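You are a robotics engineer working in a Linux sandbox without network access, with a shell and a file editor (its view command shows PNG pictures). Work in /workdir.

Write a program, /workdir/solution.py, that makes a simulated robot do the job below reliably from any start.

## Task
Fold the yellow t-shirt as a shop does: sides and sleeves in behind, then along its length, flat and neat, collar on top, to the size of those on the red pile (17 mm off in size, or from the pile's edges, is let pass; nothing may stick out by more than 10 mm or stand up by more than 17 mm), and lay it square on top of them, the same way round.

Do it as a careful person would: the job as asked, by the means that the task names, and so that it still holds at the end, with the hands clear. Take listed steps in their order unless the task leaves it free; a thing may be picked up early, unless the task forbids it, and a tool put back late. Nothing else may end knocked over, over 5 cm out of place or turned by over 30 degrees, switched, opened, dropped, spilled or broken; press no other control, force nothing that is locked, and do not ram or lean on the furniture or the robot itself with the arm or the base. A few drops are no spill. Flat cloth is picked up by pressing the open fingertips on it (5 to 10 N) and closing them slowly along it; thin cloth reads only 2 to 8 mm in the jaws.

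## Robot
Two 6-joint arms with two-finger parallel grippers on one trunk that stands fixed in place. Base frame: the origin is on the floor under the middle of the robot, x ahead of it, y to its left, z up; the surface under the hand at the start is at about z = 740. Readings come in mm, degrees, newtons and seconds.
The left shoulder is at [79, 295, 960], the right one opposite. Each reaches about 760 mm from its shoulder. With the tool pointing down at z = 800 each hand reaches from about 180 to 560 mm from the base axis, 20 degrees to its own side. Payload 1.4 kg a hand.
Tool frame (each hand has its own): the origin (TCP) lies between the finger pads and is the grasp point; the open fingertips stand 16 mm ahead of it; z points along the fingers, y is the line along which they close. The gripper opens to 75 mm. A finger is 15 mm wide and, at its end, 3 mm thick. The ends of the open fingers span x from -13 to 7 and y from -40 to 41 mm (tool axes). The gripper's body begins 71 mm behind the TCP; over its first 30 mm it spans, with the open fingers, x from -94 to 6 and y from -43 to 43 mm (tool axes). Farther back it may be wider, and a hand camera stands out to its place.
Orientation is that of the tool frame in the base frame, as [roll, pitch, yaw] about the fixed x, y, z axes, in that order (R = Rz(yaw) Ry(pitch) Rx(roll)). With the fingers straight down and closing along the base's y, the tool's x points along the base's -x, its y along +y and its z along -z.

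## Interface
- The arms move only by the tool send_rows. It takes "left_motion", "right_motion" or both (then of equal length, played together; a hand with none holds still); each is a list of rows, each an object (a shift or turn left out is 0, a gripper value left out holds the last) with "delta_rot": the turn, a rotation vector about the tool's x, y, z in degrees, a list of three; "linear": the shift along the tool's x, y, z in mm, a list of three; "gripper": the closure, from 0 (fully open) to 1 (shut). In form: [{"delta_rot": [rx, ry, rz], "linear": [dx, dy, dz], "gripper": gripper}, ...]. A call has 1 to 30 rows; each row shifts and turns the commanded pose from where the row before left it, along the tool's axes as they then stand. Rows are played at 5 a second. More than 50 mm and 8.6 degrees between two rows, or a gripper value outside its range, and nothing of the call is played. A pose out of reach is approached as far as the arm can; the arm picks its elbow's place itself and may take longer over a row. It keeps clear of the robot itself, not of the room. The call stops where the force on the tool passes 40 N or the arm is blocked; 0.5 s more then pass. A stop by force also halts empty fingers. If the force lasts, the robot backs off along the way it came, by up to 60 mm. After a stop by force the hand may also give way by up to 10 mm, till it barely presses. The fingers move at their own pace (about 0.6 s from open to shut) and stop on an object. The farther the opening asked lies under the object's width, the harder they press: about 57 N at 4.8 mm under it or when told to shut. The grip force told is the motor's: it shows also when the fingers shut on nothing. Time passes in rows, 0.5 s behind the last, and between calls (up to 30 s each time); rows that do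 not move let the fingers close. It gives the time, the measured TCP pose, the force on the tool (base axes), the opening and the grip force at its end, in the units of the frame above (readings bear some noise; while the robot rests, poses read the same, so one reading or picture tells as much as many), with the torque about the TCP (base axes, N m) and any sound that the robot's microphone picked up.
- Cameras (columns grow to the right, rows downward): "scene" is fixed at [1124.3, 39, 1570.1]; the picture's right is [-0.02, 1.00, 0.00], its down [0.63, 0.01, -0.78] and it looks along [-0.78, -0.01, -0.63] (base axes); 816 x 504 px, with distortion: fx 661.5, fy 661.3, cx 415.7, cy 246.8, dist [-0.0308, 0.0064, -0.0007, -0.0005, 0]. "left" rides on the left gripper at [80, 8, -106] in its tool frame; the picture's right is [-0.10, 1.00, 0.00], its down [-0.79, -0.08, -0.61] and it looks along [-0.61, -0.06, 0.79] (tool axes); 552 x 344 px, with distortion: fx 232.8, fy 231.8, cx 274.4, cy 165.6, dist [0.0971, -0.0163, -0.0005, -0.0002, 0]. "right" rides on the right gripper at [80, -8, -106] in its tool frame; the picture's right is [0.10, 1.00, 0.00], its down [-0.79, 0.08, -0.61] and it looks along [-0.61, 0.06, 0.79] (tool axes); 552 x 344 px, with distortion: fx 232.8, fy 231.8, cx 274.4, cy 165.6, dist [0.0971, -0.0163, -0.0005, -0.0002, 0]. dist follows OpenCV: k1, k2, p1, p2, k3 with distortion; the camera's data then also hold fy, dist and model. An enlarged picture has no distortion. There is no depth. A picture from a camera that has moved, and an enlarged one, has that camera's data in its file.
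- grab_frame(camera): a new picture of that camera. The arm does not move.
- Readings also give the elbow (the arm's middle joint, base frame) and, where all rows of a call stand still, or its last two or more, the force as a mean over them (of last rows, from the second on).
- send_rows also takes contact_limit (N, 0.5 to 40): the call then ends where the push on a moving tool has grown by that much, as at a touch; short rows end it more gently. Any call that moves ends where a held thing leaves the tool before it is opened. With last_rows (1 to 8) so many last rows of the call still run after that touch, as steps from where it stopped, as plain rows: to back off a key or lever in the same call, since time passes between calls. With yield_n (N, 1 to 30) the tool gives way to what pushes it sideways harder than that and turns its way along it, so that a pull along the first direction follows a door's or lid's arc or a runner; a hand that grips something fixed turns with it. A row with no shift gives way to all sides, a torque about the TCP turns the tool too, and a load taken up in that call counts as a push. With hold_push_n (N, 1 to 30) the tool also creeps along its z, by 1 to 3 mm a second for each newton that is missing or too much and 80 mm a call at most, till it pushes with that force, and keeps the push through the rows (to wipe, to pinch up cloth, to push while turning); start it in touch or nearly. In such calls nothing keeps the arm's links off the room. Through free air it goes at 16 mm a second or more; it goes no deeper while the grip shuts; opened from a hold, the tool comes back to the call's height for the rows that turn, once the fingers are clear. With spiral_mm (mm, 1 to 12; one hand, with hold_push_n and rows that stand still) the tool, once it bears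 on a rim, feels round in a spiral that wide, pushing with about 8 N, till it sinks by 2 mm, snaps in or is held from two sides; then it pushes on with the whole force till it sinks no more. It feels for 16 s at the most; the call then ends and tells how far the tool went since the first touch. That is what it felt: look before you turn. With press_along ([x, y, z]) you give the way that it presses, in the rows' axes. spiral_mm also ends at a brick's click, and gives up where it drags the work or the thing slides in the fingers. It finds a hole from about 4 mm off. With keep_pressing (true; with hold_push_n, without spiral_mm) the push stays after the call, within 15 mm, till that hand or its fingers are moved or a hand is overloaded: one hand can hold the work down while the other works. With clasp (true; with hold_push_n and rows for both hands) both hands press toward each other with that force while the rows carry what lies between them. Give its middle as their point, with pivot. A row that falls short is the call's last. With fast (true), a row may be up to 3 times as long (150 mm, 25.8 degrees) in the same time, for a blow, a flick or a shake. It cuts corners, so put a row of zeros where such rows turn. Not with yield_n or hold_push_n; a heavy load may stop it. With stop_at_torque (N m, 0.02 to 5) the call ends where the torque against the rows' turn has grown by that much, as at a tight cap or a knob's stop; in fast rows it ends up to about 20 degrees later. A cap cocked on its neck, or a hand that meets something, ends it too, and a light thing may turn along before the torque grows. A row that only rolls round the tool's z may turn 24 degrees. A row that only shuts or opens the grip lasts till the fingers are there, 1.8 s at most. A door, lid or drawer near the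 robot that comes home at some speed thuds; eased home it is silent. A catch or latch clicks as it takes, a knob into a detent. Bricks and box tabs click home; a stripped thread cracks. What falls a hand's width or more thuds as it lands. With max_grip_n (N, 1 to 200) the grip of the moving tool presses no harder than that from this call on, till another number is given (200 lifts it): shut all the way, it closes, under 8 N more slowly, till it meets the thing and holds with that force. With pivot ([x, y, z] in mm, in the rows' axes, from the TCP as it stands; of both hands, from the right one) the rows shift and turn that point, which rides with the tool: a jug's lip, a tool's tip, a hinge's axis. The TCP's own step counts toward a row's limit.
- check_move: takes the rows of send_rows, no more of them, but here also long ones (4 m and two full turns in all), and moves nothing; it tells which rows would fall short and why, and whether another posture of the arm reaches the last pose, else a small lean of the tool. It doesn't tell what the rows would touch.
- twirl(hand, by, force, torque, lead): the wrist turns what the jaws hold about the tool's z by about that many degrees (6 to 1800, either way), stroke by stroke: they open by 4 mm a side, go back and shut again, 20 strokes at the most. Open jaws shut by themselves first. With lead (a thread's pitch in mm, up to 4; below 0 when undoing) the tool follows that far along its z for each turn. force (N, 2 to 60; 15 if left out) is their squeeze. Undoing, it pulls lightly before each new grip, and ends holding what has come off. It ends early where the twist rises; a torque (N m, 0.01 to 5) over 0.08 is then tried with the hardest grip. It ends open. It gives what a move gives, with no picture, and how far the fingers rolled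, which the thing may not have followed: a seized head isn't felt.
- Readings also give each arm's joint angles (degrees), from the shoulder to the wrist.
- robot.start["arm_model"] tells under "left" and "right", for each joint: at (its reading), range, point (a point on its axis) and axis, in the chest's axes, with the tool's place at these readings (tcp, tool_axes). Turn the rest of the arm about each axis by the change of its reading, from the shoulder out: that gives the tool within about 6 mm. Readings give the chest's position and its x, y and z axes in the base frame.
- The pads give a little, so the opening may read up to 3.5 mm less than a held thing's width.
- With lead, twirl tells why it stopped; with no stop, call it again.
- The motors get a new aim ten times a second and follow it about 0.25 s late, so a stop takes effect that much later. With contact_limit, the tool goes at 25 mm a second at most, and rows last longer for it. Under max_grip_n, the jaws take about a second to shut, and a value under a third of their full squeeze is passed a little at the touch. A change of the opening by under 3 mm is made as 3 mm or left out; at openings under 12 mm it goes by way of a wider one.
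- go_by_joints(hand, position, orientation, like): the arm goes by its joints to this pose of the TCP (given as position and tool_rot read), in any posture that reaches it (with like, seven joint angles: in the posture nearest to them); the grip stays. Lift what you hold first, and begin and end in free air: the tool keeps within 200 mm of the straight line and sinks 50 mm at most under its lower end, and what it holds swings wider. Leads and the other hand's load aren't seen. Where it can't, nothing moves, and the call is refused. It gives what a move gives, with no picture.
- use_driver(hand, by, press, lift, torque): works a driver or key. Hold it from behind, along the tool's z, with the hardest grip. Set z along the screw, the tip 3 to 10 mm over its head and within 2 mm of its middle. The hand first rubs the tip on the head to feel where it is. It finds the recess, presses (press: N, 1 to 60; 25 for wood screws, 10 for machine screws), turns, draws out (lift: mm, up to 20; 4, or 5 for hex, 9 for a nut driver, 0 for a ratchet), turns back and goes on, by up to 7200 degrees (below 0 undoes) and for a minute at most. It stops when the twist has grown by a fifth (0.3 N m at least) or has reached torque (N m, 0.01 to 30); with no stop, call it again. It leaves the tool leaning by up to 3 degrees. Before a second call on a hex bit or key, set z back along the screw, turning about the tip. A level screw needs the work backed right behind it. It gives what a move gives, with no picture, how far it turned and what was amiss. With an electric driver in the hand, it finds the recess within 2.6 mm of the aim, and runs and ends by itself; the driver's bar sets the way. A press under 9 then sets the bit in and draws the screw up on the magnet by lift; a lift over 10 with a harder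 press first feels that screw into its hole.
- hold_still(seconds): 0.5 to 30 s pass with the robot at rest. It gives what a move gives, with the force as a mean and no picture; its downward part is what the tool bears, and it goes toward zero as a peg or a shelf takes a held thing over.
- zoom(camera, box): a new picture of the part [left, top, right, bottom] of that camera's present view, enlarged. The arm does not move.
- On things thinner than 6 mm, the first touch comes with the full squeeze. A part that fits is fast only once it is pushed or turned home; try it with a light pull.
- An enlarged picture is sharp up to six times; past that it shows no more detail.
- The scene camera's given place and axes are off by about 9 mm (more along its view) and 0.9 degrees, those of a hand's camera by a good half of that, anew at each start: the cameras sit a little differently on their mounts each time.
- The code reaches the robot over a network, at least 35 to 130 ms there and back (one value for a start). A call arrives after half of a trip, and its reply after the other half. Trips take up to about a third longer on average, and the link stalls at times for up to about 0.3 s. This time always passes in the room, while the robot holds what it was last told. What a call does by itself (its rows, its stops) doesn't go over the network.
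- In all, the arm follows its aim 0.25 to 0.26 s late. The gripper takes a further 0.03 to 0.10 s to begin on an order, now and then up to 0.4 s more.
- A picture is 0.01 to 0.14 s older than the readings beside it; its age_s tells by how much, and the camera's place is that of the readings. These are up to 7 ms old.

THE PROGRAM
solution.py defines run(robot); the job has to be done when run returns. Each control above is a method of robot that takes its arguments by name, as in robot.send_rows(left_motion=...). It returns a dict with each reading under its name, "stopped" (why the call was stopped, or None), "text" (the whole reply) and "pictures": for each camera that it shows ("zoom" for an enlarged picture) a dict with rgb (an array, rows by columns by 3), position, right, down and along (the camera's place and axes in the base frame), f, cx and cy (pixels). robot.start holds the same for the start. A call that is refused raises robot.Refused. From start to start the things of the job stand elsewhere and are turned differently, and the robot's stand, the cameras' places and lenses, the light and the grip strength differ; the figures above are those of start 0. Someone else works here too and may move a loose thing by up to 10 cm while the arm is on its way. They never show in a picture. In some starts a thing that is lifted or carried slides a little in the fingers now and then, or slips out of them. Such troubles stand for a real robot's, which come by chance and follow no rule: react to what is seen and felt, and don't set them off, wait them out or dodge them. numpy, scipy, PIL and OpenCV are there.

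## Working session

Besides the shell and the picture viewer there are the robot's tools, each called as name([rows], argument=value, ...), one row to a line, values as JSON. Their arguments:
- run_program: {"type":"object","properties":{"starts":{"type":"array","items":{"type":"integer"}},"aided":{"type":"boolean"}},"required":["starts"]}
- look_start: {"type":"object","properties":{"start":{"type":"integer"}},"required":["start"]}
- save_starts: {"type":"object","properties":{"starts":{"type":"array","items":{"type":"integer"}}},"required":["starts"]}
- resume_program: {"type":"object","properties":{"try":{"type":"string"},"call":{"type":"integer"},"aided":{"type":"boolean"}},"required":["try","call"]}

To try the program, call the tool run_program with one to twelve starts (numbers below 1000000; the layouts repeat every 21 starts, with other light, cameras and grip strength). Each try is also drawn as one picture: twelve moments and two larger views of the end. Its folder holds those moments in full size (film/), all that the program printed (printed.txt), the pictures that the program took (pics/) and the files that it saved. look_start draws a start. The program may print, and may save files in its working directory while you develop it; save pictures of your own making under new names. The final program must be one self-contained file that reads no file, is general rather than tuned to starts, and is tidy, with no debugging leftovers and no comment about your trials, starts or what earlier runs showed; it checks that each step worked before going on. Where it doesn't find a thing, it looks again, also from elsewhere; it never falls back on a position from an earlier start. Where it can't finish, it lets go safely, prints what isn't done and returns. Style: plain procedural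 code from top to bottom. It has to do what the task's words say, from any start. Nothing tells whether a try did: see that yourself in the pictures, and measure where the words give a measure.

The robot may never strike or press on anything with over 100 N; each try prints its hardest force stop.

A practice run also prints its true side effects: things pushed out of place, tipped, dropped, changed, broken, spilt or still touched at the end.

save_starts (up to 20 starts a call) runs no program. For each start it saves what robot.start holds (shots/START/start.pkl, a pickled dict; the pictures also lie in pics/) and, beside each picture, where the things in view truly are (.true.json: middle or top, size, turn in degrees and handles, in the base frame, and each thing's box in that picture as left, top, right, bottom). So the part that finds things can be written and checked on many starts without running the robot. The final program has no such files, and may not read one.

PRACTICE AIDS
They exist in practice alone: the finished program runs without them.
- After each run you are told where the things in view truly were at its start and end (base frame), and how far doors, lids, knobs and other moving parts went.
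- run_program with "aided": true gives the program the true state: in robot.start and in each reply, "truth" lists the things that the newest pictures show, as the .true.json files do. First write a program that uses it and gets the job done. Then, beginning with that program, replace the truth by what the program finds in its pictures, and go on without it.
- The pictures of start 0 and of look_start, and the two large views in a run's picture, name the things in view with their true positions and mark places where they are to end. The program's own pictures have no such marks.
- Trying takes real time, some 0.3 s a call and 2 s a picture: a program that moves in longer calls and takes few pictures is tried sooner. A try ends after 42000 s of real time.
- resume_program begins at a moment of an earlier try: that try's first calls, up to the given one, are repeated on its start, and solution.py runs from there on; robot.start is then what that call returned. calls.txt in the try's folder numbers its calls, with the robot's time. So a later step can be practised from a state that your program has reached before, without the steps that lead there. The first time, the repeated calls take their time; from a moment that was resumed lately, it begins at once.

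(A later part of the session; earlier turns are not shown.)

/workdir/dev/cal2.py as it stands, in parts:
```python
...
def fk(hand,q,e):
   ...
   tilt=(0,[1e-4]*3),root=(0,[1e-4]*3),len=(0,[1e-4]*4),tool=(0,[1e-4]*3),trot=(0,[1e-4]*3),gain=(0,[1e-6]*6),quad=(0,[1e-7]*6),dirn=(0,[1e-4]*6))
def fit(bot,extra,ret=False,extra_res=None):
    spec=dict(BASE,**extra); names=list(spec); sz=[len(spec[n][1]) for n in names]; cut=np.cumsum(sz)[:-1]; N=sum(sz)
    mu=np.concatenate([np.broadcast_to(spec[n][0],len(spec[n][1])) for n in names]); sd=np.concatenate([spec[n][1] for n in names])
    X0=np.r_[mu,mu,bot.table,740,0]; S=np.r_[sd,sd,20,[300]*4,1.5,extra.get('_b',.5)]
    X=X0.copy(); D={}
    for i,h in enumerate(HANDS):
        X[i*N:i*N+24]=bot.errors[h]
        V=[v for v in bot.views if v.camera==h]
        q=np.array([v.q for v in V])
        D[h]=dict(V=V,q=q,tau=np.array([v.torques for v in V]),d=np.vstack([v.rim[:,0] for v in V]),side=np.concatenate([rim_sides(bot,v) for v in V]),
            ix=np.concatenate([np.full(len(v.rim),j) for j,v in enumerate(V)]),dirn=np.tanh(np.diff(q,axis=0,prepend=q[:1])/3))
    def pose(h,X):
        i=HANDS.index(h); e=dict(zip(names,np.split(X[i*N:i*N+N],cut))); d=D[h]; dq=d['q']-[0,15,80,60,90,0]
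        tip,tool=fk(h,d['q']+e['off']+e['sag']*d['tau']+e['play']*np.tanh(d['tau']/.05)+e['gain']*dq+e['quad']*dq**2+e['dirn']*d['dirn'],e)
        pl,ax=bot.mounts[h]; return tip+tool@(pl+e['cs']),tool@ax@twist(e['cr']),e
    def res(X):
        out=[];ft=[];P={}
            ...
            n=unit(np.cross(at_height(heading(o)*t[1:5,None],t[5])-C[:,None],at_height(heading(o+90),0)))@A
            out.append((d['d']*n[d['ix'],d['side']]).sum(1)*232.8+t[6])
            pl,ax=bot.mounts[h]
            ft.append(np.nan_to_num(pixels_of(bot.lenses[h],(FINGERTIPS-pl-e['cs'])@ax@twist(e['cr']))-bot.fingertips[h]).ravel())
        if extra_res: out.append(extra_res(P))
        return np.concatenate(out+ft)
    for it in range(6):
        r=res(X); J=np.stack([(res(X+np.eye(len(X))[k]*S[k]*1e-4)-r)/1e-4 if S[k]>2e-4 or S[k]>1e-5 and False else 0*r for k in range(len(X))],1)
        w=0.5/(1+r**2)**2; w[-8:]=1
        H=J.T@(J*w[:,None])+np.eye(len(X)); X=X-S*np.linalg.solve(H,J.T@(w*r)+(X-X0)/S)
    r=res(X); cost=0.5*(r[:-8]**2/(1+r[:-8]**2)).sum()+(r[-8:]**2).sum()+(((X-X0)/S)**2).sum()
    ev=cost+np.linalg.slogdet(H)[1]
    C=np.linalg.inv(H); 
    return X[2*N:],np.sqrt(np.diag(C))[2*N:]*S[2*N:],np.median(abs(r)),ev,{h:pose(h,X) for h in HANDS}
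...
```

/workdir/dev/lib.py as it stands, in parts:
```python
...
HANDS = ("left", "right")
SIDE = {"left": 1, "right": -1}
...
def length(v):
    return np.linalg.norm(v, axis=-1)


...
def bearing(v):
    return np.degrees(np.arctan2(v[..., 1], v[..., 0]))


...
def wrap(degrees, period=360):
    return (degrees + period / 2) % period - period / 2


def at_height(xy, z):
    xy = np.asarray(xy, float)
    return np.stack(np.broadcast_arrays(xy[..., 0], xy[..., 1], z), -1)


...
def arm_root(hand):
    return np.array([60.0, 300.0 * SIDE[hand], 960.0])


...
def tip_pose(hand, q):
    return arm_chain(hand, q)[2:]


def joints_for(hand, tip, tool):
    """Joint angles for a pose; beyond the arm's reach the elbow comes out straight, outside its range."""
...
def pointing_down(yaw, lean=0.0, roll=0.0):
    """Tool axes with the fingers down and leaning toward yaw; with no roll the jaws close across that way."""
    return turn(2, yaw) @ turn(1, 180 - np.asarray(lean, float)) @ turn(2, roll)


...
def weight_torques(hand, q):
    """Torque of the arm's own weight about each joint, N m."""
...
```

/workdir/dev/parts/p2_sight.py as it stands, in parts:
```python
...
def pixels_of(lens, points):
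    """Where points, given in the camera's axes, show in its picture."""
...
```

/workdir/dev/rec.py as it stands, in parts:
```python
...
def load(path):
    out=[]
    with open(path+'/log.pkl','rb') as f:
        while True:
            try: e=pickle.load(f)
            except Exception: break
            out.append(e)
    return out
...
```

```bash
cd /workdir; cat > /tmp/c.py <<'E'
from cal2 import *
import cal2
B={s:pickle.load(open(f'/tmp/bot{s}.pkl','rb')) for s in (0,1,3,4,5,11,13,16,17,19,20)}
def pile_off(bot,R):
    t,_,_,_,P=R; pts=np.moveaxis(np.mgrid[-180:180:2,-180:180:2],0,-1).astype(float)
    tr=[x for x in bot.truth if 'red' in x['name'] and x['centre'][2]>765][0]; c=np.array(tr['centre'][:2]); out=[]
    G=at_height(pts+c,t[5]+33); shown=np.zeros(G.shape[:2]+(3,),bool)
    for h in HANDS:
        for v,C,A in zip([v for v in bot.views if v.camera==h],P[h][0],P[h][1]):
            if length(C[:2]-c)<420: shown|=cv2.remap(v.masks,pixels_of(v.lens,(G-C)@A).astype('f4'),None,1)>127
    m=ndimage.binary_opening(shown[...,2]&~shown[...,0],iterations=2); r=cv2.minAreaRect(pts[m].astype('f4'))
    return np.r_[r[0],wrap(r[2]-tr['yaw'],90)]
for name,ex in [('base',{}),('root',dict(root=(0,[12]*3),tilt=(0,[1,1,1e-4]))),('root+',dict(root=(0,[12]*3),tilt=([0,-.7,0],[.4,.4,1e-4]),play=([0,.1,.1,.1,.1,.15],[1e-3]+[.05]*5)))]:
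    R=[fit(b,ex) for b in B.values()]
    print(name,'ev',np.array([r[3] for r in R]).round(),'sum',sum(r[3] for r in R).round())
    for s,r in zip(B,R):
        txt=''
        for h in HANDS:
            e=r[4][h][2]; G=np.array([[x,y*SIDE[h],z] for x in(280,400,520) for y in (0,150,300) for z in (760,900)])
            q=joints_for(h,G,pointing_down(bearing(G-arm_root(h)),10)); tau=weight_torques(h,q)
            tip,_=fk(h,q+e['off']+e['sag']*tau+e['play']*np.tanh(tau/.05),e); d=tip-G
            txt+=f" {h[0]} err {d.mean(0)} sd {d.std(0)}"
            if ex: txt+=f" tilt {e['tilt'][:2]} root {e['root']}"
        print('  ',s,'pile',pile_off(B[s],r),txt)
E
time dev/py /tmp/c.py
```

```text
base ev [381. 323. 314. 300. 300. 315. 311. 310. 315. 299. 325.] sum 3493.0
   0 pile [ 29.9 -78.7  -1.6]  l err [-8.3 -5.4 -1.2] sd [11.2  6.2  4.7] r err [-17.7 -23.8  -0.5] sd [10.6 10.3  4.3]
   1 pile [-21.6  -9.4  -1.4]  l err [ -0.1 -15.6  -2.6] sd [12.6  5.7  4.6] r err [-10.6 -17.1  -4.3] sd [9.7 8.3 4.7]
   3 pile [-53.  -51.4   1.4]  l err [-6.9  8.  -0.2] sd [9.4 6.7 4.2] r err [-8.3  1.  -3.2] sd [9.8 6.1 4.2]
   4 pile [-25. -39. -14.]  l err [ 4.2 -4.5 -1.8] sd [10.   6.   4.4] r err [ 6.3 -4.  -0.4] sd [9.8 6.6 4.7]
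   5 pile [-12.2  -4.3  -1.3]  l err [ 4.8 -9.5 -1. ] sd [11.4  6.1  4.6] r err [-1.1 -4.7 -3.2] sd [9.  7.9 4.8]
   11 pile [ 50.3 -61.6   2.2]  l err [-6.4 -2.4 -3. ] sd [10.1  6.1  4.5] r err [-9.6 -8.8  1. ] sd [9.5 7.1 4.1]
   13 pile [-63.5 -41.9   2. ]  l err [-11.7  13.8  -1.5] sd [9.6 7.8 4.5] r err [-4.1  5.1 -0.5] sd [10.2  5.7  4.1]
   16 pile [ -1. -32. -34.]  l err [ 9.9 -5.1  0.8] sd [10.5  6.7  4.3] r err [ 3.3 -2.5  0.4] sd [9.4 6.4 4.2]
   17 pile [ 44.8 -49.1 -10.4]  l err [-22.4  15.5  -5.2] sd [9.8 9.9 4.9] r err [-18.3  -2.1  -2.1] sd [9.8 8.3 4.3]
   19 pile [-81.6 -28.7   5.7]  l err [-8.7 -4.2 -0.6] sd [10.5  6.1  4.1] r err [-17.9 -20.6  -5.7] sd [10.   9.9  5.2]
   20 pile [-8.2 -2.7 -0.9]  l err [ 6.3 -7.7 -1.5] sd [11.1  6.3  4.9] r err [ 0.9 -3.8 -1.3] sd [8.7 7.4 4.2]
root ev [350. 311. 310. 308. 298. 317. 309. 312. 318. 303. 330.] sum 3465.0
   0 pile [ 44.7 -65.    0.1]  l err [-12.8   2.2  -3.1] sd [9.3 6.4 5.3] tilt [ 0.1 -1.1] root [-9.3 -2.6  1.6] r err [ -9.8 -14.1  -4.7] sd [ 9.9 10.   4.8] tilt [-0.4 -1. ] root [ 9.2  2.6 -4.5]
   1 pile [-7.1 -1.  -1.7]  l err [-1.9 -6.9 -3.5] sd [10.7  5.8  5. ] tilt [ 0.1 -1.4] root [-6.7  0.6 -2.5] r err [ -5.8 -11.6  -4.5] sd [9.5 8.1 4.9] tilt [-0.1 -1. ] root [ 6.7 -0.7 -1.3]
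   3 pile [-53.1 -50.9   1.2]  l err [-4.7  3.5 -4.7] sd [9.7 6.6 4.6] tilt [ 0.1 -1.1] root [ 0.4 -1.5 -5. ] r err [-6.  -1.2 -3.4] sd [9.5 6.4 4.3] tilt [ 0.1 -0.8] root [-0.5  1.5 -2.5]
   4 pile [-27. -37. -14.]  l err [ 5.2 -7.1 -0.5] sd [10.   6.   4.2] tilt [-0.3 -0.6] root [ 0.8 -2.8 -0.7] r err [ 5.7 -1.1 -0.7] sd [9.8 6.5 4.7] tilt [ 0.1 -0.5] root [-0.8  2.9 -0.8]
   5 pile [6.9 5.  0.1]  l err [ 3.5 -1.3  1. ] sd [10.   6.9  5. ] tilt [ 0.3 -0.5] root [-6.6  1.   2.5] r err [ 3.7  1.1 -2. ] sd [10.1  7.   5.2] tilt [-0.3 -0.7] root [ 6.5 -1.  -0.7]
   11 pile [ 52.9 -60.3   2.5]  l err [-5.   0.3 -2.6] sd [9.9 6.4 4.7] tilt [ 0.1 -0.8] root [-0.3  0.4 -1.3] r err [-7.3 -7.8 -2.1] sd [9.8 7.1 4.5] tilt [ 0.  -1.1] root [ 0.3 -0.3 -3.4]
   13 pile [-64.2 -43.    2.2]  l err [-5.4 13.2 -2.6] sd [9.6 7.7 4.6] tilt [-0.2 -0.8] root [ 5.5  1.9 -0.9] r err [-6.9  0.6 -2.6] sd [10.   5.9  4.5] tilt [-0.1 -1.2] root [-5.5 -1.9 -3. ]
   16 pile [ -1. -30. -34.]  l err [ 9.5 -1.9  2.3] sd [10.   7.2  4.3] tilt [-0.2 -0.2] root [-2.8  0.5  1.9] r err [ 6.4 -0.5 -3. ] sd [10.   6.1  4.6] tilt [-0.1 -1. ] root [ 2.7 -0.4 -4.2]
   17 pile [ 48.6 -48.8  -8.2]  l err [-20.2  15.3  -4. ] sd [ 9.8 10.1  4.6] tilt [ 0.  -0.7] root [ 2.3  1.7 -1.2] r err [-16.6  -6.   -5.3] sd [9.8 8.1 4.8] tilt [-0.4 -0.9] root [-2.3 -1.7 -4.5]
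   19 pile [-66.  -33.7   1.8]  l err [-7.9  6.  -2. ] sd [9.8 6.2 4.1] tilt [-0.3 -0.6] root [-4.2  5.3 -2.2] r err [-16.1 -17.9  -3.6] sd [9.8 9.6 4.8] tilt [ 0.1 -0.7] root [ 4.2 -5.3 -1.2]
   20 pile [ -7. -19.  -9.]  l err [ 5.3 -1.1 -0.9] sd [9.9 6.9 4.6] tilt [ 0.  -0.6] root [-4.9 -0.1 -2.3] r err [ 4.3  2.7 -1.8] sd [9.6 6.4 4.5] tilt [-0.2 -0.7] root [ 4.9  0.1 -1.5]
root+ ev [342. 302. 300. 299. 290. 307. 300. 306. 309. 295. 320.] sum 3370.0
   0 pile [ 44.7 -65.    0.1]  l err [-12.9   2.5  -2.3] sd [9.3 6.4 5.2] tilt [ 0.1 -1.1] root [-9.3 -2.4  2.2] r err [ -9.7 -14.2  -4.7] sd [9.9 9.9 4.7] tilt [-0.4 -1. ] root [ 9.2  2.4 -4.7]
   1 pile [-7.3 -1.4 -1.4]  l err [-2.1 -6.5 -3.8] sd [10.7  5.8  4.9] tilt [ 0.1 -1.3] root [-6.7  1.1 -2.9] r err [ -5.8 -12.   -4.6] sd [9.5 8.1 4.9] tilt [-0.1 -1. ] root [ 6.7 -1.1 -1.3]
   3 pile [-53.3 -50.8   1.2]  l err [-4.6  4.1 -4.2] sd [9.6 6.5 4.5] tilt [ 0.1 -1. ] root [ 0.7 -1.  -4. ] r err [-6.3 -1.8 -3.7] sd [9.5 6.4 4.3] tilt [ 0.1 -0.9] root [-0.7  1.  -3. ]
   4 pile [-27. -37. -14.]  l err [ 5.2 -7.1 -0.5] sd [10.   6.   4.2] tilt [-0.3 -0.7] root [ 0.7 -3.  -0.4] r err [ 5.7 -0.9 -0.8] sd [9.8 6.4 4.7] tilt [ 0.1 -0.6] root [-0.7  3.1 -0.9]
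   5 pile [7.6 5.2 0.3]  l err [ 3.5 -2.   0.8] sd [10.   6.8  5. ] tilt [ 0.2 -0.6] root [-6.5  0.4  2.1] r err [ 3.6  1.9 -1.7] sd [10.1  7.   5.3] tilt [-0.4 -0.7] root [ 6.4 -0.4 -0.1]
   11 pile [ 52.6 -60.3   2.8]  l err [-5.1  0.2 -2.5] sd [10.   6.5  4.7] tilt [ 0.1 -0.8] root [-0.4  0.4 -1.8] r err [-7.3 -7.8 -1.9] sd [9.8 7.  4.4] tilt [-0. -1.] root [ 0.3 -0.4 -3.3]
   13 pile [-64.1 -41.3   1.5]  l err [-6.3 12.4 -2.6] sd [9.6 7.7 4.6] tilt [-0.1 -0.9] root [ 4.8  0.9 -0.6] r err [-6.4  1.5 -2.8] sd [9.9 5.9 4.4] tilt [-0.1 -1.1] root [-4.8 -0.9 -2.9]
   16 pile [ -1. -29. -34.]  l err [ 9.4 -2.1  1.9] sd [9.8 7.  4.6] tilt [ 0.  -0.5] root [-3.  -0.6  3.3] r err [ 6.6  0.7 -2.9] sd [10.   6.1  4.6] tilt [-0.1 -1. ] root [ 2.9  0.7 -4. ]
   17 pile [ 48.4 -48.6  -8.2]  l err [-20.2  15.3  -3.9] sd [ 9.8 10.1  4.6] tilt [ 0.  -0.7] root [ 2.   1.7 -1.2] r err [-16.5  -5.9  -5.4] sd [9.8 8.1 4.7] tilt [-0.3 -0.9] root [-2.1 -1.7 -4.9]
   19 pile [-66.4 -32.2   3.6]  l err [-8.3  5.  -2.1] sd [9.8 6.2 4.1] tilt [-0.3 -0.7] root [-4.6  4.5 -2.6] r err [-15.5 -17.2  -3.2] sd [9.8 9.6 4.7] tilt [ 0.1 -0.8] root [ 4.6 -4.5 -1.5]
   20 pile [ -7. -14.  -9.]  l err [ 5.4 -1.  -1.1] sd [9.9 7.  4.6] tilt [ 0.  -0.7] root [-5.   0.1 -2.8] r err [ 4.3  2.5 -1.9] sd [9.6 6.4 4.4] tilt [-0.2 -0.8] root [ 5.  -0.1 -1.8]
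real	0m8.539s
user	0m14.993s
sys	0m0.654s
```

```bash
cd /workdir; sed -i 's/d=tip-G/d=tip-tip_pose(h,q)[0]/; s/m=ndimage.binary_opening(shown\[...,2\]&~shown\[...,0\],iterations=2);/bot.table=t[:5]; m=ndimage.binary_opening(shown[...,2]\&~shown[...,0]\&(table_room(bot,G[...,:2])>15),iterations=4); l,_=ndimage.label(m); m=l==l[90,90];/' /tmp/c.py; time dev/py /tmp/c.py
```

```text
base ev [381. 323. 314. 300. 300. 315. 311. 310. 315. 299. 325.] sum 3493.0
   0 pile [-21.5 -22.9  -0.8]  l err [-5.3 -7.4 -0.1] sd [3.1 2.6 1.1] r err [-14.6 -21.8   0.6] sd [7.5 6.4 0.4]
   1 pile [-21.6  -9.4  -1.4]  l err [  3.  -17.6  -1.5] sd [6.1 3.2 1. ] r err [ -7.6 -15.1  -3.2] sd [5.2 3.6 1.1]
   3 pile [-4.7  8.   1.4]  l err [-3.9  6.   0.9] sd [2.  1.4 0.3] r err [-5.2  3.  -2.1] sd [1.1 2.1 0.4]
   4 pile [-1.9 -7.5  0. ]  l err [ 7.3 -6.5 -0.7] sd [2.2 2.5 0.6] r err [ 9.3 -2.   0.7] sd [1.  3.2 1. ]
   5 pile [-12.2  -4.3  -1.3]  l err [  7.9 -11.5   0.2] sd [4.1 3.3 1. ] r err [ 1.9 -2.7 -2.1] sd [1.3 3.  1.4]
   11 pile [-8.8 -9.7  0.5]  l err [-3.3 -4.4 -1.9] sd [1.6 1.3 0.9] r err [-6.5 -6.8  2.1] sd [2.3 2.2 0.3]
   13 pile [0.6 5.4 1.7]  l err [-8.6 11.8 -0.4] sd [4.  3.2 0.9] r err [-1.   7.1  0.6] sd [2.3 1.4 0.6]
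   16 pile [ 6.  -4.6 -1.5]  l err [13.  -7.1  1.9] sd [2.6 4.8 0.4] r err [ 6.3 -0.5  1.5] sd [0.5 2.  0.2]
   17 pile [-17.    6.2   0.8]  l err [-19.3  13.5  -4.1] sd [4.7 6.6 1.6] r err [-15.2  -0.   -1. ] sd [0.8 4.9 0.5]
   19 pile [-29.5  -3.8  -1.2]  l err [-5.6 -6.2  0.6] sd [2.2 2.7 0.5] r err [-14.9 -18.5  -4.6] sd [6.4 6.  2. ]
   20 pile [-8.2 -2.7 -0.9]  l err [ 9.4 -9.7 -0.4] sd [3.5 3.6 1.4] r err [ 3.9 -1.8 -0.2] sd [1.7 2.6 0.4]
root ev [350. 311. 310. 308. 298. 317. 309. 312. 318. 303. 330.] sum 3464.0
   0 pile [-12.5  -7.5   1. ]  l err [-9.8  0.2 -2. ] sd [1.  1.5 2.1] tilt [ 0.1 -1.1] root [-9.3 -2.5  1.5] r err [ -6.7 -12.2  -3.6] sd [4.8 6.4 1.5] tilt [-0.4 -1. ] root [ 9.3  2.6 -4.5]
   1 pile [-7.1 -1.  -1.7]  l err [ 1.1 -8.9 -2.4] sd [3.4 1.9 1.8] tilt [ 0.1 -1.4] root [-6.7  0.7 -2.5] r err [-2.7 -9.6 -3.3] sd [3.  4.1 1.5] tilt [-0.1 -1. ] root [ 6.7 -0.7 -1.3]
   3 pile [-5.5  7.6  1.8]  l err [-1.6  1.5 -3.6] sd [1.1 1.6 1.2] tilt [ 0.1 -1.1] root [ 0.4 -1.5 -5. ] r err [-2.9  0.8 -2.3] sd [0.5 1.5 0.6] tilt [ 0.1 -0.8] root [-0.5  1.5 -2.4]
   4 pile [-1.1 -4.9  0.9]  l err [ 8.2 -9.1  0.6] sd [1.9 2.1 0.4] tilt [-0.3 -0.6] root [ 0.8 -2.8 -0.7] r err [8.8 0.9 0.4] sd [1.  2.9 1.1] tilt [ 0.1 -0.5] root [-0.8  2.9 -0.8]
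   5 pile [6.7 4.7 0.3]  l err [ 6.6 -3.1  2.3] sd [1.9 3.9 1.6] tilt [ 0.3 -0.5] root [-6.6  1.1  2.6] r err [ 6.8  3.  -0.8] sd [1.8 1.7 1.9] tilt [-0.3 -0.7] root [ 6.6 -1.2 -0.7]
   11 pile [-5.5 -6.9  0.4]  l err [-1.9 -1.8 -1.4] sd [1.  1.3 1.3] tilt [ 0.1 -0.8] root [-0.3  0.4 -1.2] r err [-4.2 -5.8 -1. ] sd [2.  2.3 0.9] tilt [ 0.  -1.1] root [ 0.3 -0.3 -3.4]
   13 pile [-0.8  3.3  1.3]  l err [-2.3 11.2 -1.5] sd [3.3 3.3 0.9] tilt [-0.2 -0.8] root [ 5.5  1.9 -0.9] r err [-3.8  2.6 -1.5] sd [1.7 0.9 1.2] tilt [-0.1 -1.2] root [-5.5 -1.9 -2.9]
   16 pile [ 6.6 -1.4 -3. ]  l err [12.6 -3.9  3.4] sd [1.6 5.1 0.6] tilt [-0.2 -0.2] root [-2.7  0.5  2. ] r err [ 9.5  1.5 -1.8] sd [1.2 1.6 1.2] tilt [-0.1 -1. ] root [ 2.7 -0.4 -4.2]
   17 pile [-15.1   1.1   0. ]  l err [-17.   13.2  -2.9] sd [4.1 7.  1.1] tilt [ 0.  -0.7] root [ 2.3  1.6 -1.3] r err [-13.6  -3.9  -4.2] sd [1.  4.4 1.6] tilt [-0.4 -0.9] root [-2.4 -1.5 -4.5]
   19 pile [-16.2  -4.9  -0.2]  l err [-4.8  3.9 -0.9] sd [0.5 0.8 0.3] tilt [-0.3 -0.6] root [-4.2  5.2 -2.2] r err [-13.  -15.9  -2.6] sd [3.8 6.3 1.4] tilt [ 0.1 -0.7] root [ 4.2 -5.2 -1.3]
   20 pile [ 4.9  4.8 -0.9]  l err [ 8.4 -3.1  0.2] sd [1.5 3.9 0.9] tilt [ 0.  -0.6] root [-4.9 -0.1 -2.3] r err [ 7.3  4.7 -0.7] sd [1.8 1.  1.1] tilt [-0.2 -0.7] root [ 4.9  0.1 -1.5]
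root+ ev [342. 302. 300. 299. 289. 307. 300. 305. 309. 294. 320.] sum 3367.0
   0 pile [-12.5  -7.5   1. ]  l err [-9.7  0.4 -1.2] sd [1.  1.5 2. ] tilt [ 0.1 -1.1] root [-9.2 -2.5  2.2] r err [ -6.7 -12.1  -3.6] sd [4.8 6.4 1.4] tilt [-0.4 -1. ] root [ 9.2  2.5 -4.8]
   1 pile [-7.3 -1.4 -1.4]  l err [ 0.9 -8.6 -2.7] sd [3.4 1.9 1.7] tilt [ 0.1 -1.3] root [-6.8  1.1 -2.9] r err [-2.7 -9.9 -3.4] sd [3.  4.1 1.5] tilt [-0.1 -1. ] root [ 6.8 -1.1 -1.3]
   3 pile [-5.4  7.7  1.2]  l err [-1.5  1.9 -3.2] sd [1.1 1.6 1.1] tilt [ 0.1 -1.1] root [ 0.7 -1.2 -4.3] r err [-3.1  0.4 -2.6] sd [0.5 1.5 0.7] tilt [ 0.1 -0.9] root [-0.7  1.2 -3. ]
   4 pile [-0.1 -3.8  0. ]  l err [ 8.2 -9.2  0.6] sd [1.9 2.  0.4] tilt [-0.3 -0.7] root [ 0.8 -3.1 -0.4] r err [8.7 1.1 0.3] sd [1.  2.8 1. ] tilt [ 0.1 -0.6] root [-0.8  3.1 -0.9]
   5 pile [7.  3.8 0.3]  l err [ 7.1 -2.5  2.8] sd [1.8 3.9 1.6] tilt [ 0.2 -0.6] root [-6.2  1.7  3. ] r err [ 6.6  2.6 -0.8] sd [1.7 1.6 1.7] tilt [-0.2 -0.8] root [ 6.2 -1.7 -0.3]
   11 pile [-5.7 -6.8  0.3]  l err [-2.  -1.9 -1.3] sd [1.1 1.3 1.2] tilt [ 0.1 -0.8] root [-0.3  0.3 -1.6] r err [-4.3 -5.8 -0.8] sd [2.  2.3 0.9] tilt [-0. -1.] root [ 0.3 -0.3 -3.2]
   13 pile [-0.5  5.   0.7]  l err [-3.2 10.4 -1.5] sd [3.3 3.4 1.1] tilt [-0.1 -0.9] root [ 4.8  0.9 -0.6] r err [-3.3  3.4 -1.7] sd [1.6 0.9 1.1] tilt [-0.1 -1.1] root [-4.8 -0.9 -2.9]
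   16 pile [ 8.7 -0.8 -1.3]  l err [12.5 -4.1  3.1] sd [1.5 5.  0.8] tilt [-0.1 -0.4] root [-3.1 -0.3  2.7] r err [ 9.9  2.3 -1.7] sd [1.2 1.6 1.1] tilt [-0.1 -1. ] root [ 3.1  0.3 -4. ]
   17 pile [-14.4   1.3   0. ]  l err [-17.2  13.3  -2.7] sd [4.  7.  1.1] tilt [ 0.  -0.7] root [ 2.   1.8 -1.2] r err [-13.3  -4.   -4.2] sd [1.  4.4 1.4] tilt [-0.3 -0.9] root [-2.  -1.8 -4.9]
   19 pile [-15.4  -4.4  -0.5]  l err [-5.4  2.9 -1.1] sd [0.6 0.9 0.3] tilt [-0.3 -0.7] root [-4.9  4.2 -2.7] r err [-12.3 -15.1  -2.3] sd [3.8 6.4 1.3] tilt [ 0.  -0.8] root [ 4.9 -4.2 -1.5]
   20 pile [ 4.9  4.8 -0.9]  l err [ 8.5 -3.  -0. ] sd [1.5 3.9 0.9] tilt [ 0.  -0.7] root [-5.   0.1 -2.8] r err [ 7.4  4.5 -0.8] sd [1.8 1.  1.1] tilt [-0.2 -0.8] root [ 5.  -0.1 -1.8]
real	0m8.470s
user	0m14.860s
sys	0m0.549s
```

```bash
cd /workdir; python3 - <<'E'
s=open('dev/cal2.py').read()
s=s.replace("def fit(bot,extra,ret=False,extra_res=None):","def fit(bot,extra,tipsd=None,extra_res=None,GG=None):")
s=s.replace("            pl,ax=bot.mounts[h]\n            ft","""            if tipsd:
                G=np.array([[x,y*SIDE[h],z] for x,y,z in (GG or [(300,100,800),(300,350,800),(480,100,800),(480,350,800)])],float)
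                q=joints_for(h,G,pointing_down(bearing(G-arm_root(h)),10)); tau=weight_torques(h,q)
                ft.append(((fk(h,q+e['off']+e['sag']*tau+e['play']*np.tanh(tau/.05),e)[0]-tip_pose(h,q)[0]).mean(0)/tipsd).ravel())
            pl,ax=bot.mounts[h]
            ft""")
s=s.replace("w[-8:]=1","w[-K:]=1").replace("r[:-8]","r[:-K]").replace("r[-8:]","r[-K:]").replace("    X=X0.copy(); D={}","    X=X0.copy(); D={}; K=14 if tipsd else 8")
open('dev/cal2.py','w').write(s)
s=open('/tmp/c.py').read()
s=s[:s.index("for name,ex in")]+"""
P=([0,.1,.1,.1,.1,.15],[1e-3]+[.05]*5)
for name,ex,ts in [('a',dict(root=(0,[20]*3),tilt=([0,-.8,0],[.3,.4,1e-4]),play=P),3),('b',dict(root=(0,[20]*3),tilt=([0,-.8,0],[.3,.4,1e-4]),play=P,off=(0,[.4,.4,.4,2.5,2,2.5])),3),('c',dict(root=(0,[20]*3),tilt=([0,-.8,0],[.3,.4,1e-4]),play=P,off=(0,[.4,.4,.4,2.5,2,2.5]),tool=(0,[8]*3)),3)]:
    R=[fit(b,ex,ts) for b in B.values()]
"""+s[s.index("    print(name,'ev'"):].replace("""root {e['root']}\"""","""root {e['root']} off {e['off']}\"""").replace(" sd {d.std(0)}","").replace(" tilt {e['tilt'][:2]}","")
s+="""    for k in ('off','sag','play','cs','cr','tilt','root','tool'): print('   ',k,'mean',np.mean([r[4][h][2][k] for r in R for h in HANDS],0).round(2).tolist(),'sd',np.std([r[4][h][2][k] for r in R for h in HANDS],0).round(2).tolist())
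    print('   ang',np.array([wrap(r[0][0],45) for r in R]))
"""
open('/tmp/c.py','w').write(s)
E
time dev/py /tmp/c.py
```

```text
a ev [357. 315. 314. 314. 304. 320. 314. 321. 330. 312. 333.] sum 3534.0
   0 pile [-4. -1.  1.]  l err [ 0.3  2.7 -1.5] root [ 0.3 -1.3  0.8] off [-0.1  0.2  0.2 -0.4  0.3 -1.1] r err [ 1.8 -6.3 -3. ] root [18.1  7.7 -4. ] off [-0.4  0.   0.   4.3 -0.6 -5.4]
   1 pile [-2.8  7.3 -1.7]  l err [-0.1 -1.4 -1.8] root [-9.5  4.9 -2. ] off [-0.2  0.3  0.1 -3.  -1.2  2.2] r err [-0.3 -2.6 -2.4] root [10.4  2.9 -0.4] off [ 0.4  0.4  0.   2.1  0.6 -0.6]
   3 pile [-1.9  5.9  2. ]  l err [ 0.5  0.8 -1.9] root [ 2.4 -2.5 -2.8] off [0.2 0.1 0.1 0.3 0.8 0.1] r err [-0.3 -0.7 -1.6] root [ 2.1 -0.3 -2. ] off [ 0.3  0.1  0.2 -0.   0.4  0.6]
   4 pile [-9. -1.  0.]  l err [-0.5 -3.9  0.4] root [-8.2  2.1 -0.2] off [ 0.2 -0.1  0.1 -2.7 -0.3  0.8] r err [0.5 3.9 0.1] root [-8.9  5.6 -1.3] off [ 0.3 -0.3 -0.3 -1.8  1.9 -1.5]
   5 pile [ 0.8  3.1 -0.5]  l err [-0.8 -3.4  1.1] root [-14.   1.   1.] off [-0.3 -0.2 -0.2 -3.4 -0.3  1.4] r err [-0.8  0.9 -1.2] root [-0.9 -3.6 -0.7] off [-0.7 -0.2 -0.2 -0.7 -3.3  0.2]
   11 pile [-2.5 -1.8  0.5]  l err [ 0.   1.3 -1.1] root [ 1.   2.  -1.7] off [-0.1 -0.1 -0.2 -0.  -0.5  1.2] r err [-0.6 -2.4 -0.7] root [ 4.5  1.5 -3.5] off [ 0.4 -0.  -0.3  1.4  1.4  1.1]
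   13 pile [0.3 2.1 0.9]  l err [ 0.5  3.4 -1.2] root [ 9.3 -4.1 -0.5] off [ 0.3  0.1  0.   1.9  1.6 -0.4] r err [ 0.1 -0.9 -1.4] root [-2.5 -2.9 -2.4] off [-0.1 -0.2  0.2 -1.5 -1.1 -1.2]
   16 pile [-1.8 -1.   0.5]  l err [ 0.7 -4.1  2.2] root [-15.3  -1.6   2.5] off [ 0.2 -0.2 -0.  -4.1  1.2 -1.1] r err [-0.9  2.2 -1.8] root [-7.1 -0.8 -4. ] off [ 0.3 -0.2 -0.1 -1.6  1.3  4.7]
   17 pile [ 0.9 -3.1  0.3]  l err [ 0.5  7.7 -2.7] root [20.3 -2.9 -1.3] off [0.3 0.4 0.1 4.5 1.3 1. ] r err [ 0.2 -5.8 -3. ] root [10.9 -1.8 -3.3] off [-0.   0.  -0.   2.3 -1.3 -2.5]
   19 pile [-0.9  5.   0.9]  l err [-0.4  2.4 -0.7] root [-0.6  2.7 -3.3] off [ 0.3 -0.2 -0.1 -0.2  0.5  0.3] r err [ 1.1 -6.1 -1.4] root [18.   4.2 -1.1] off [0.2 0.1 0.1 3.9 1.9 2.9]
   20 pile [-2.2  1.7 -0.3]  l err [-0.3 -3.3 -0. ] root [-14.1  -0.7  -3.2] off [-0.4 -0.5 -0.3 -3.  -0.4 -1.5] r err [-0.8  1.4 -0.8] root [-3.  -3.8 -2. ] off [-0.5 -0.5  0.4 -1.6 -2.3  1.9]
    off mean [0.03, -0.03, -0.01, -0.15, 0.09, 0.14] sd [0.33, 0.23, 0.18, 2.46, 1.34, 2.02]
    sag mean [0.0, 0.05, 0.05, 0.29, 0.22, 0.2] sd [0.0, 0.01, 0.01, 0.07, 0.04, 0.0]
    play mean [0.0, 0.1, 0.1, 0.09, 0.1, 0.15] sd [0.0, 0.0, 0.0, 0.02, 0.01, 0.01]
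    cs mean [0.19, 1.23, 0.79] sd [4.05, 3.29, 5.12]
    cr mean [0.0, -0.01, -0.02] sd [0.28, 0.3, 0.22]
    tilt mean [-0.05, -0.9, 0.0] sd [0.16, 0.19, 0.0]
    root mean [0.61, 0.37, -1.62] sd [10.3, 3.26, 1.68]
    tool mean [0.0, 0.0, 0.0] sd [0.0, 0.0, 0.0]
   ang [ 0.1 -0.   0.  -0.2  0.3 -0.   0.2  0.   0.3 -0.2  0. ]
b ev [354. 311. 310. 311. 302. 316. 310. 317. 326. 307. 332.] sum 3495.0
   0 pile [-3.5 -0.5  1. ]  l err [ 0.2  2.7 -1.6] root [ 0.  -2.1  0. ] off [-0.2  0.1  0.1 -0.3  0.3 -1.1] r err [ 1.8 -6.1 -2.8] root [18.4  7.2 -3.8] off [-0.3  0.  -0.   4.3 -0.6 -5.5]
   1 pile [-4.2  6.1 -1. ]  l err [ 0.2 -1.4 -1.8] root [-8.5  6.1 -2.5] off [-0.   0.1  0.1 -3.  -1.2  2.2] r err [-0.7 -2.7 -2.4] root [ 9.7  4.2 -1.2] off [ 0.2  0.2  0.   2.2  0.6 -0.6]
   3 pile [-2.1  6.4  1.2]  l err [ 0.4  0.7 -2.1] root [ 2.5 -2.6 -3.3] off [0.2 0.1 0.  0.4 0.8 0. ] r err [-0.3 -0.6 -1.6] root [ 1.9  0.3 -2.3] off [0.2 0.  0.1 0.1 0.4 0.5]
   4 pile [-9. -1.  0.]  l err [-0.2 -3.9  0.4] root [-8.   2.3 -0.2] off [ 0.2 -0.   0.1 -2.7 -0.3  0.8] r err [0.3 3.9 0.1] root [-9.2  5.9 -0.7] off [ 0.3 -0.2 -0.2 -1.9  1.9 -1.5]
   5 pile [1.3 2.6 0.6]  l err [-0.8 -3.1  1.4] root [-14.6   0.5   1.7] off [-0.4 -0.1 -0.1 -3.5 -0.2  1.4] r err [-0.5  0.5 -1.3] root [-0.2 -5.  -0.6] off [-0.5 -0.1 -0.  -0.8 -3.3  0.2]
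   11 pile [-2.5 -2.7  0.4]  l err [ 0.4  1.4 -1. ] root [ 1.8  2.9 -1.1] off [ 0.1 -0.  -0.1 -0.2 -0.5  1.2] r err [-0.8 -2.6 -0.7] root [ 4.   2.5 -3.3] off [ 0.2 -0.  -0.1  1.4  1.4  1.1]
   13 pile [1.3 0.9 0.7]  l err [ 0.3  3.6 -1.3] root [ 8.8 -4.7 -0.9] off [ 0.2  0.1  0.   2.   1.5 -0.4] r err [ 0.2 -1.  -1.4] root [-2.4 -3.9 -2.3] off [ 0.1 -0.1  0.1 -1.4 -1.1 -1.2]
   16 pile [-4.  -0.4 -2.2]  l err [ 0.9 -4.1  2.3] root [-15.1  -1.5   3. ] off [ 0.2 -0.1  0.  -4.2  1.2 -1.2] r err [-1.   2.2 -1.9] root [-7.4 -0.5 -3.8] off [ 0.2 -0.1 -0.1 -1.7  1.3  4.7]
   17 pile [ 1.1 -2.9  0.3]  l err [ 0.2  7.9 -2.9] root [19.9 -3.5 -2.2] off [0.2 0.2 0.1 4.5 1.3 1. ] r err [ 0.5 -5.8 -3. ] root [11.4 -2.4 -3.4] off [ 0.1  0.  -0.   2.3 -1.3 -2.5]
   19 pile [0.1 5.3 0.4]  l err [-0.7  2.2 -1.1] root [-1.   1.9 -3.5] off [ 0.2 -0.1 -0.1 -0.3  0.5  0.3] r err [ 1.6 -5.8 -1.7] root [18.5  4.7 -0.8] off [0.1 0.1 0.1 3.9 1.8 2.8]
   20 pile [-1.9  1.7  0.5]  l err [-0.5 -3.3  0.1] root [-14.5  -0.9  -2.7] off [-0.4 -0.4 -0.2 -3.1 -0.4 -1.5] r err [-0.6  1.5 -0.8] root [-3.3 -4.3 -2. ] off [-0.5 -0.2  0.2 -1.6 -2.3  1.9]
    off mean [0.01, -0.02, -0.0, -0.16, 0.08, 0.13] sd [0.26, 0.13, 0.1, 2.49, 1.32, 2.02]
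    sag mean [0.0, 0.05, 0.05, 0.29, 0.22, 0.2] sd [0.0, 0.01, 0.02, 0.07, 0.04, 0.0]
    play mean [0.0, 0.1, 0.1, 0.09, 0.1, 0.15] sd [0.0, 0.0, 0.0, 0.02, 0.01, 0.01]
    cs mean [0.19, 1.23, 0.81] sd [4.05, 3.31, 5.14]
    cr mean [0.0, -0.01, -0.02] sd [0.28, 0.3, 0.22]
    tilt mean [-0.04, -0.91, 0.0] sd [0.15, 0.18, 0.0]
    root mean [0.58, 0.33, -1.63] sd [10.33, 3.68, 1.72]
    tool mean [0.0, 0.0, 0.0] sd [0.0, 0.0, 0.0]
   ang [ 0.2 -0.3 -0.  -0.2  0.5 -0.2  0.3 -0.1  0.4 -0.2  0.1]
c ev [370. 329. 328. 330. 318. 333. 329. 334. 343. 325. 350.] sum 3690.0
   0 pile [-3. -0.  1.]  l err [-0.2  2.4 -2. ] root [ 0.2 -0.4  2.8] off [-0.2  0.2  0.1 -0.3  0.3 -1.1] r err [ 1.8 -6.2 -2.2] root [20.1  7.1 -5. ] off [-0.3 -0.   0.1  4.2 -0.7 -5.5]
   1 pile [-4.3  5.8 -1. ]  l err [ 0.6 -1.1 -2.1] root [-8.8  5.7 -1.9] off [-0.   0.2  0.1 -3.  -1.2  2.2] r err [-0.8 -3.3 -1.1] root [10.9  4.1 -2.6] off [ 0.2  0.1  0.1  2.2  0.6 -0.6]
   3 pile [-2.5  5.9  1. ]  l err [ 0.6  0.7 -1.6] root [ 2.7 -3.3 -2.6] off [0.2 0.1 0.  0.4 0.8 0. ] r err [-0.6 -0.6 -1.5] root [ 2.4 -1.  -2.3] off [0.3 0.  0.1 0.1 0.4 0.6]
   4 pile [-8.6 -0.6 -0.6]  l err [ 0.  -3.2  0.4] root [-7.9  2.3  0.6] off [ 0.2 -0.   0.  -2.7 -0.3  0.8] r err [0.4 3.  0.9] root [-8.6  6.3 -1.1] off [ 0.3 -0.2 -0.2 -1.9  1.9 -1.4]
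   5 pile [ 2.   1.2 -0.5]  l err [-0.9 -2.4  1.4] root [-13.5   0.5   3.8] off [-0.4 -0.1 -0.2 -3.5 -0.2  1.5] r err [-0.4  0.3 -1.8] root [-0.8 -5.7  0.8] off [-0.6  0.  -0.  -0.8 -3.3  0.2]
   11 pile [-2.3 -3.1  0.4]  l err [-0.6  1.7 -0.5] root [3.5 3.6 0. ] off [ 0.2 -0.  -0.1 -0.1 -0.5  1.3] r err [-0.1 -2.2 -1.8] root [ 3.7  1.3 -4.5] off [ 0.2 -0.1 -0.1  1.4  1.3  1.1]
   13 pile [1.6 1.1 0.7]  l err [ 0.4  3.7 -0.3] root [ 9.9 -5.1 -2.4] off [ 0.2  0.1  0.   2.   1.5 -0.4] r err [ 0.1 -0.8 -1.1] root [-2.2 -4.1 -2.8] off [ 0.1 -0.1  0.1 -1.4 -1.1 -1.2]
   16 pile [-2.   0.6 -2. ]  l err [-0.3 -4.   2.8] root [-13.5   0.1   2.7] off [ 0.2 -0.  -0.  -4.1  1.2 -1.1] r err [-0.2  2.4 -1.5] root [-6.5  0.6 -2.6] off [ 0.2 -0.1 -0.1 -1.7  1.3  4.7]
   17 pile [ 1.  -1.7 -0.3]  l err [ 0.1  7.1 -2.1] root [20.6 -0.9 -3.7] off [0.2 0.1 0.1 4.4 1.2 1.1] r err [-0.  -5.2 -3. ] root [11.3 -2.1 -0.9] off [ 0.2  0.  -0.   2.2 -1.2 -2.5]
   19 pile [-1.   4.3  0.8]  l err [-1.   2.2 -1. ] root [-0.6  3.  -1.6] off [ 0.2 -0.  -0.1 -0.3  0.5  0.3] r err [ 1.5 -5.7 -2.7] root [18.1  4.   0.5] off [0.1 0.1 0.1 3.9 1.8 2.7]
   20 pile [-0.1 -0.6 -0.3]  l err [-0.3 -3.3  0.4] root [-13.8  -1.   -1.5] off [-0.4 -0.4 -0.3 -3.  -0.4 -1.4] r err [-1.1  1.5 -0.8] root [-2.6 -5.2 -0. ] off [-0.4 -0.2  0.1 -1.6 -2.3  1.9]
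    off mean [0.03, -0.02, -0.0, -0.17, 0.09, 0.14] sd [0.27, 0.13, 0.11, 2.47, 1.31, 2.01]
    sag mean [0.0, 0.05, 0.05, 0.29, 0.23, 0.2] sd [0.0, 0.01, 0.02, 0.07, 0.03, 0.0]
    play mean [0.0, 0.1, 0.1, 0.1, 0.1, 0.15] sd [0.0, 0.0, 0.0, 0.01, 0.01, 0.0]
    cs mean [0.16, 1.22, 0.93] sd [3.99, 3.34, 4.95]
    cr mean [-0.03, -0.01, -0.01] sd [0.27, 0.26, 0.21]
    tilt mean [-0.05, -0.88, 0.0] sd [0.14, 0.19, 0.0]
    root mean [1.11, 0.45, -1.11] sd [10.3, 3.7, 2.26]
    tool mean [0.51, -0.1, 0.13] sd [0.86, 1.1, 1.69]
   ang [ 0.2 -0.2 -0.  -0.2  0.5 -0.3  0.3 -0.1  0.4 -0.2  0.1]
real	0m20.193s
user	0m38.045s
sys	0m0.595s
```

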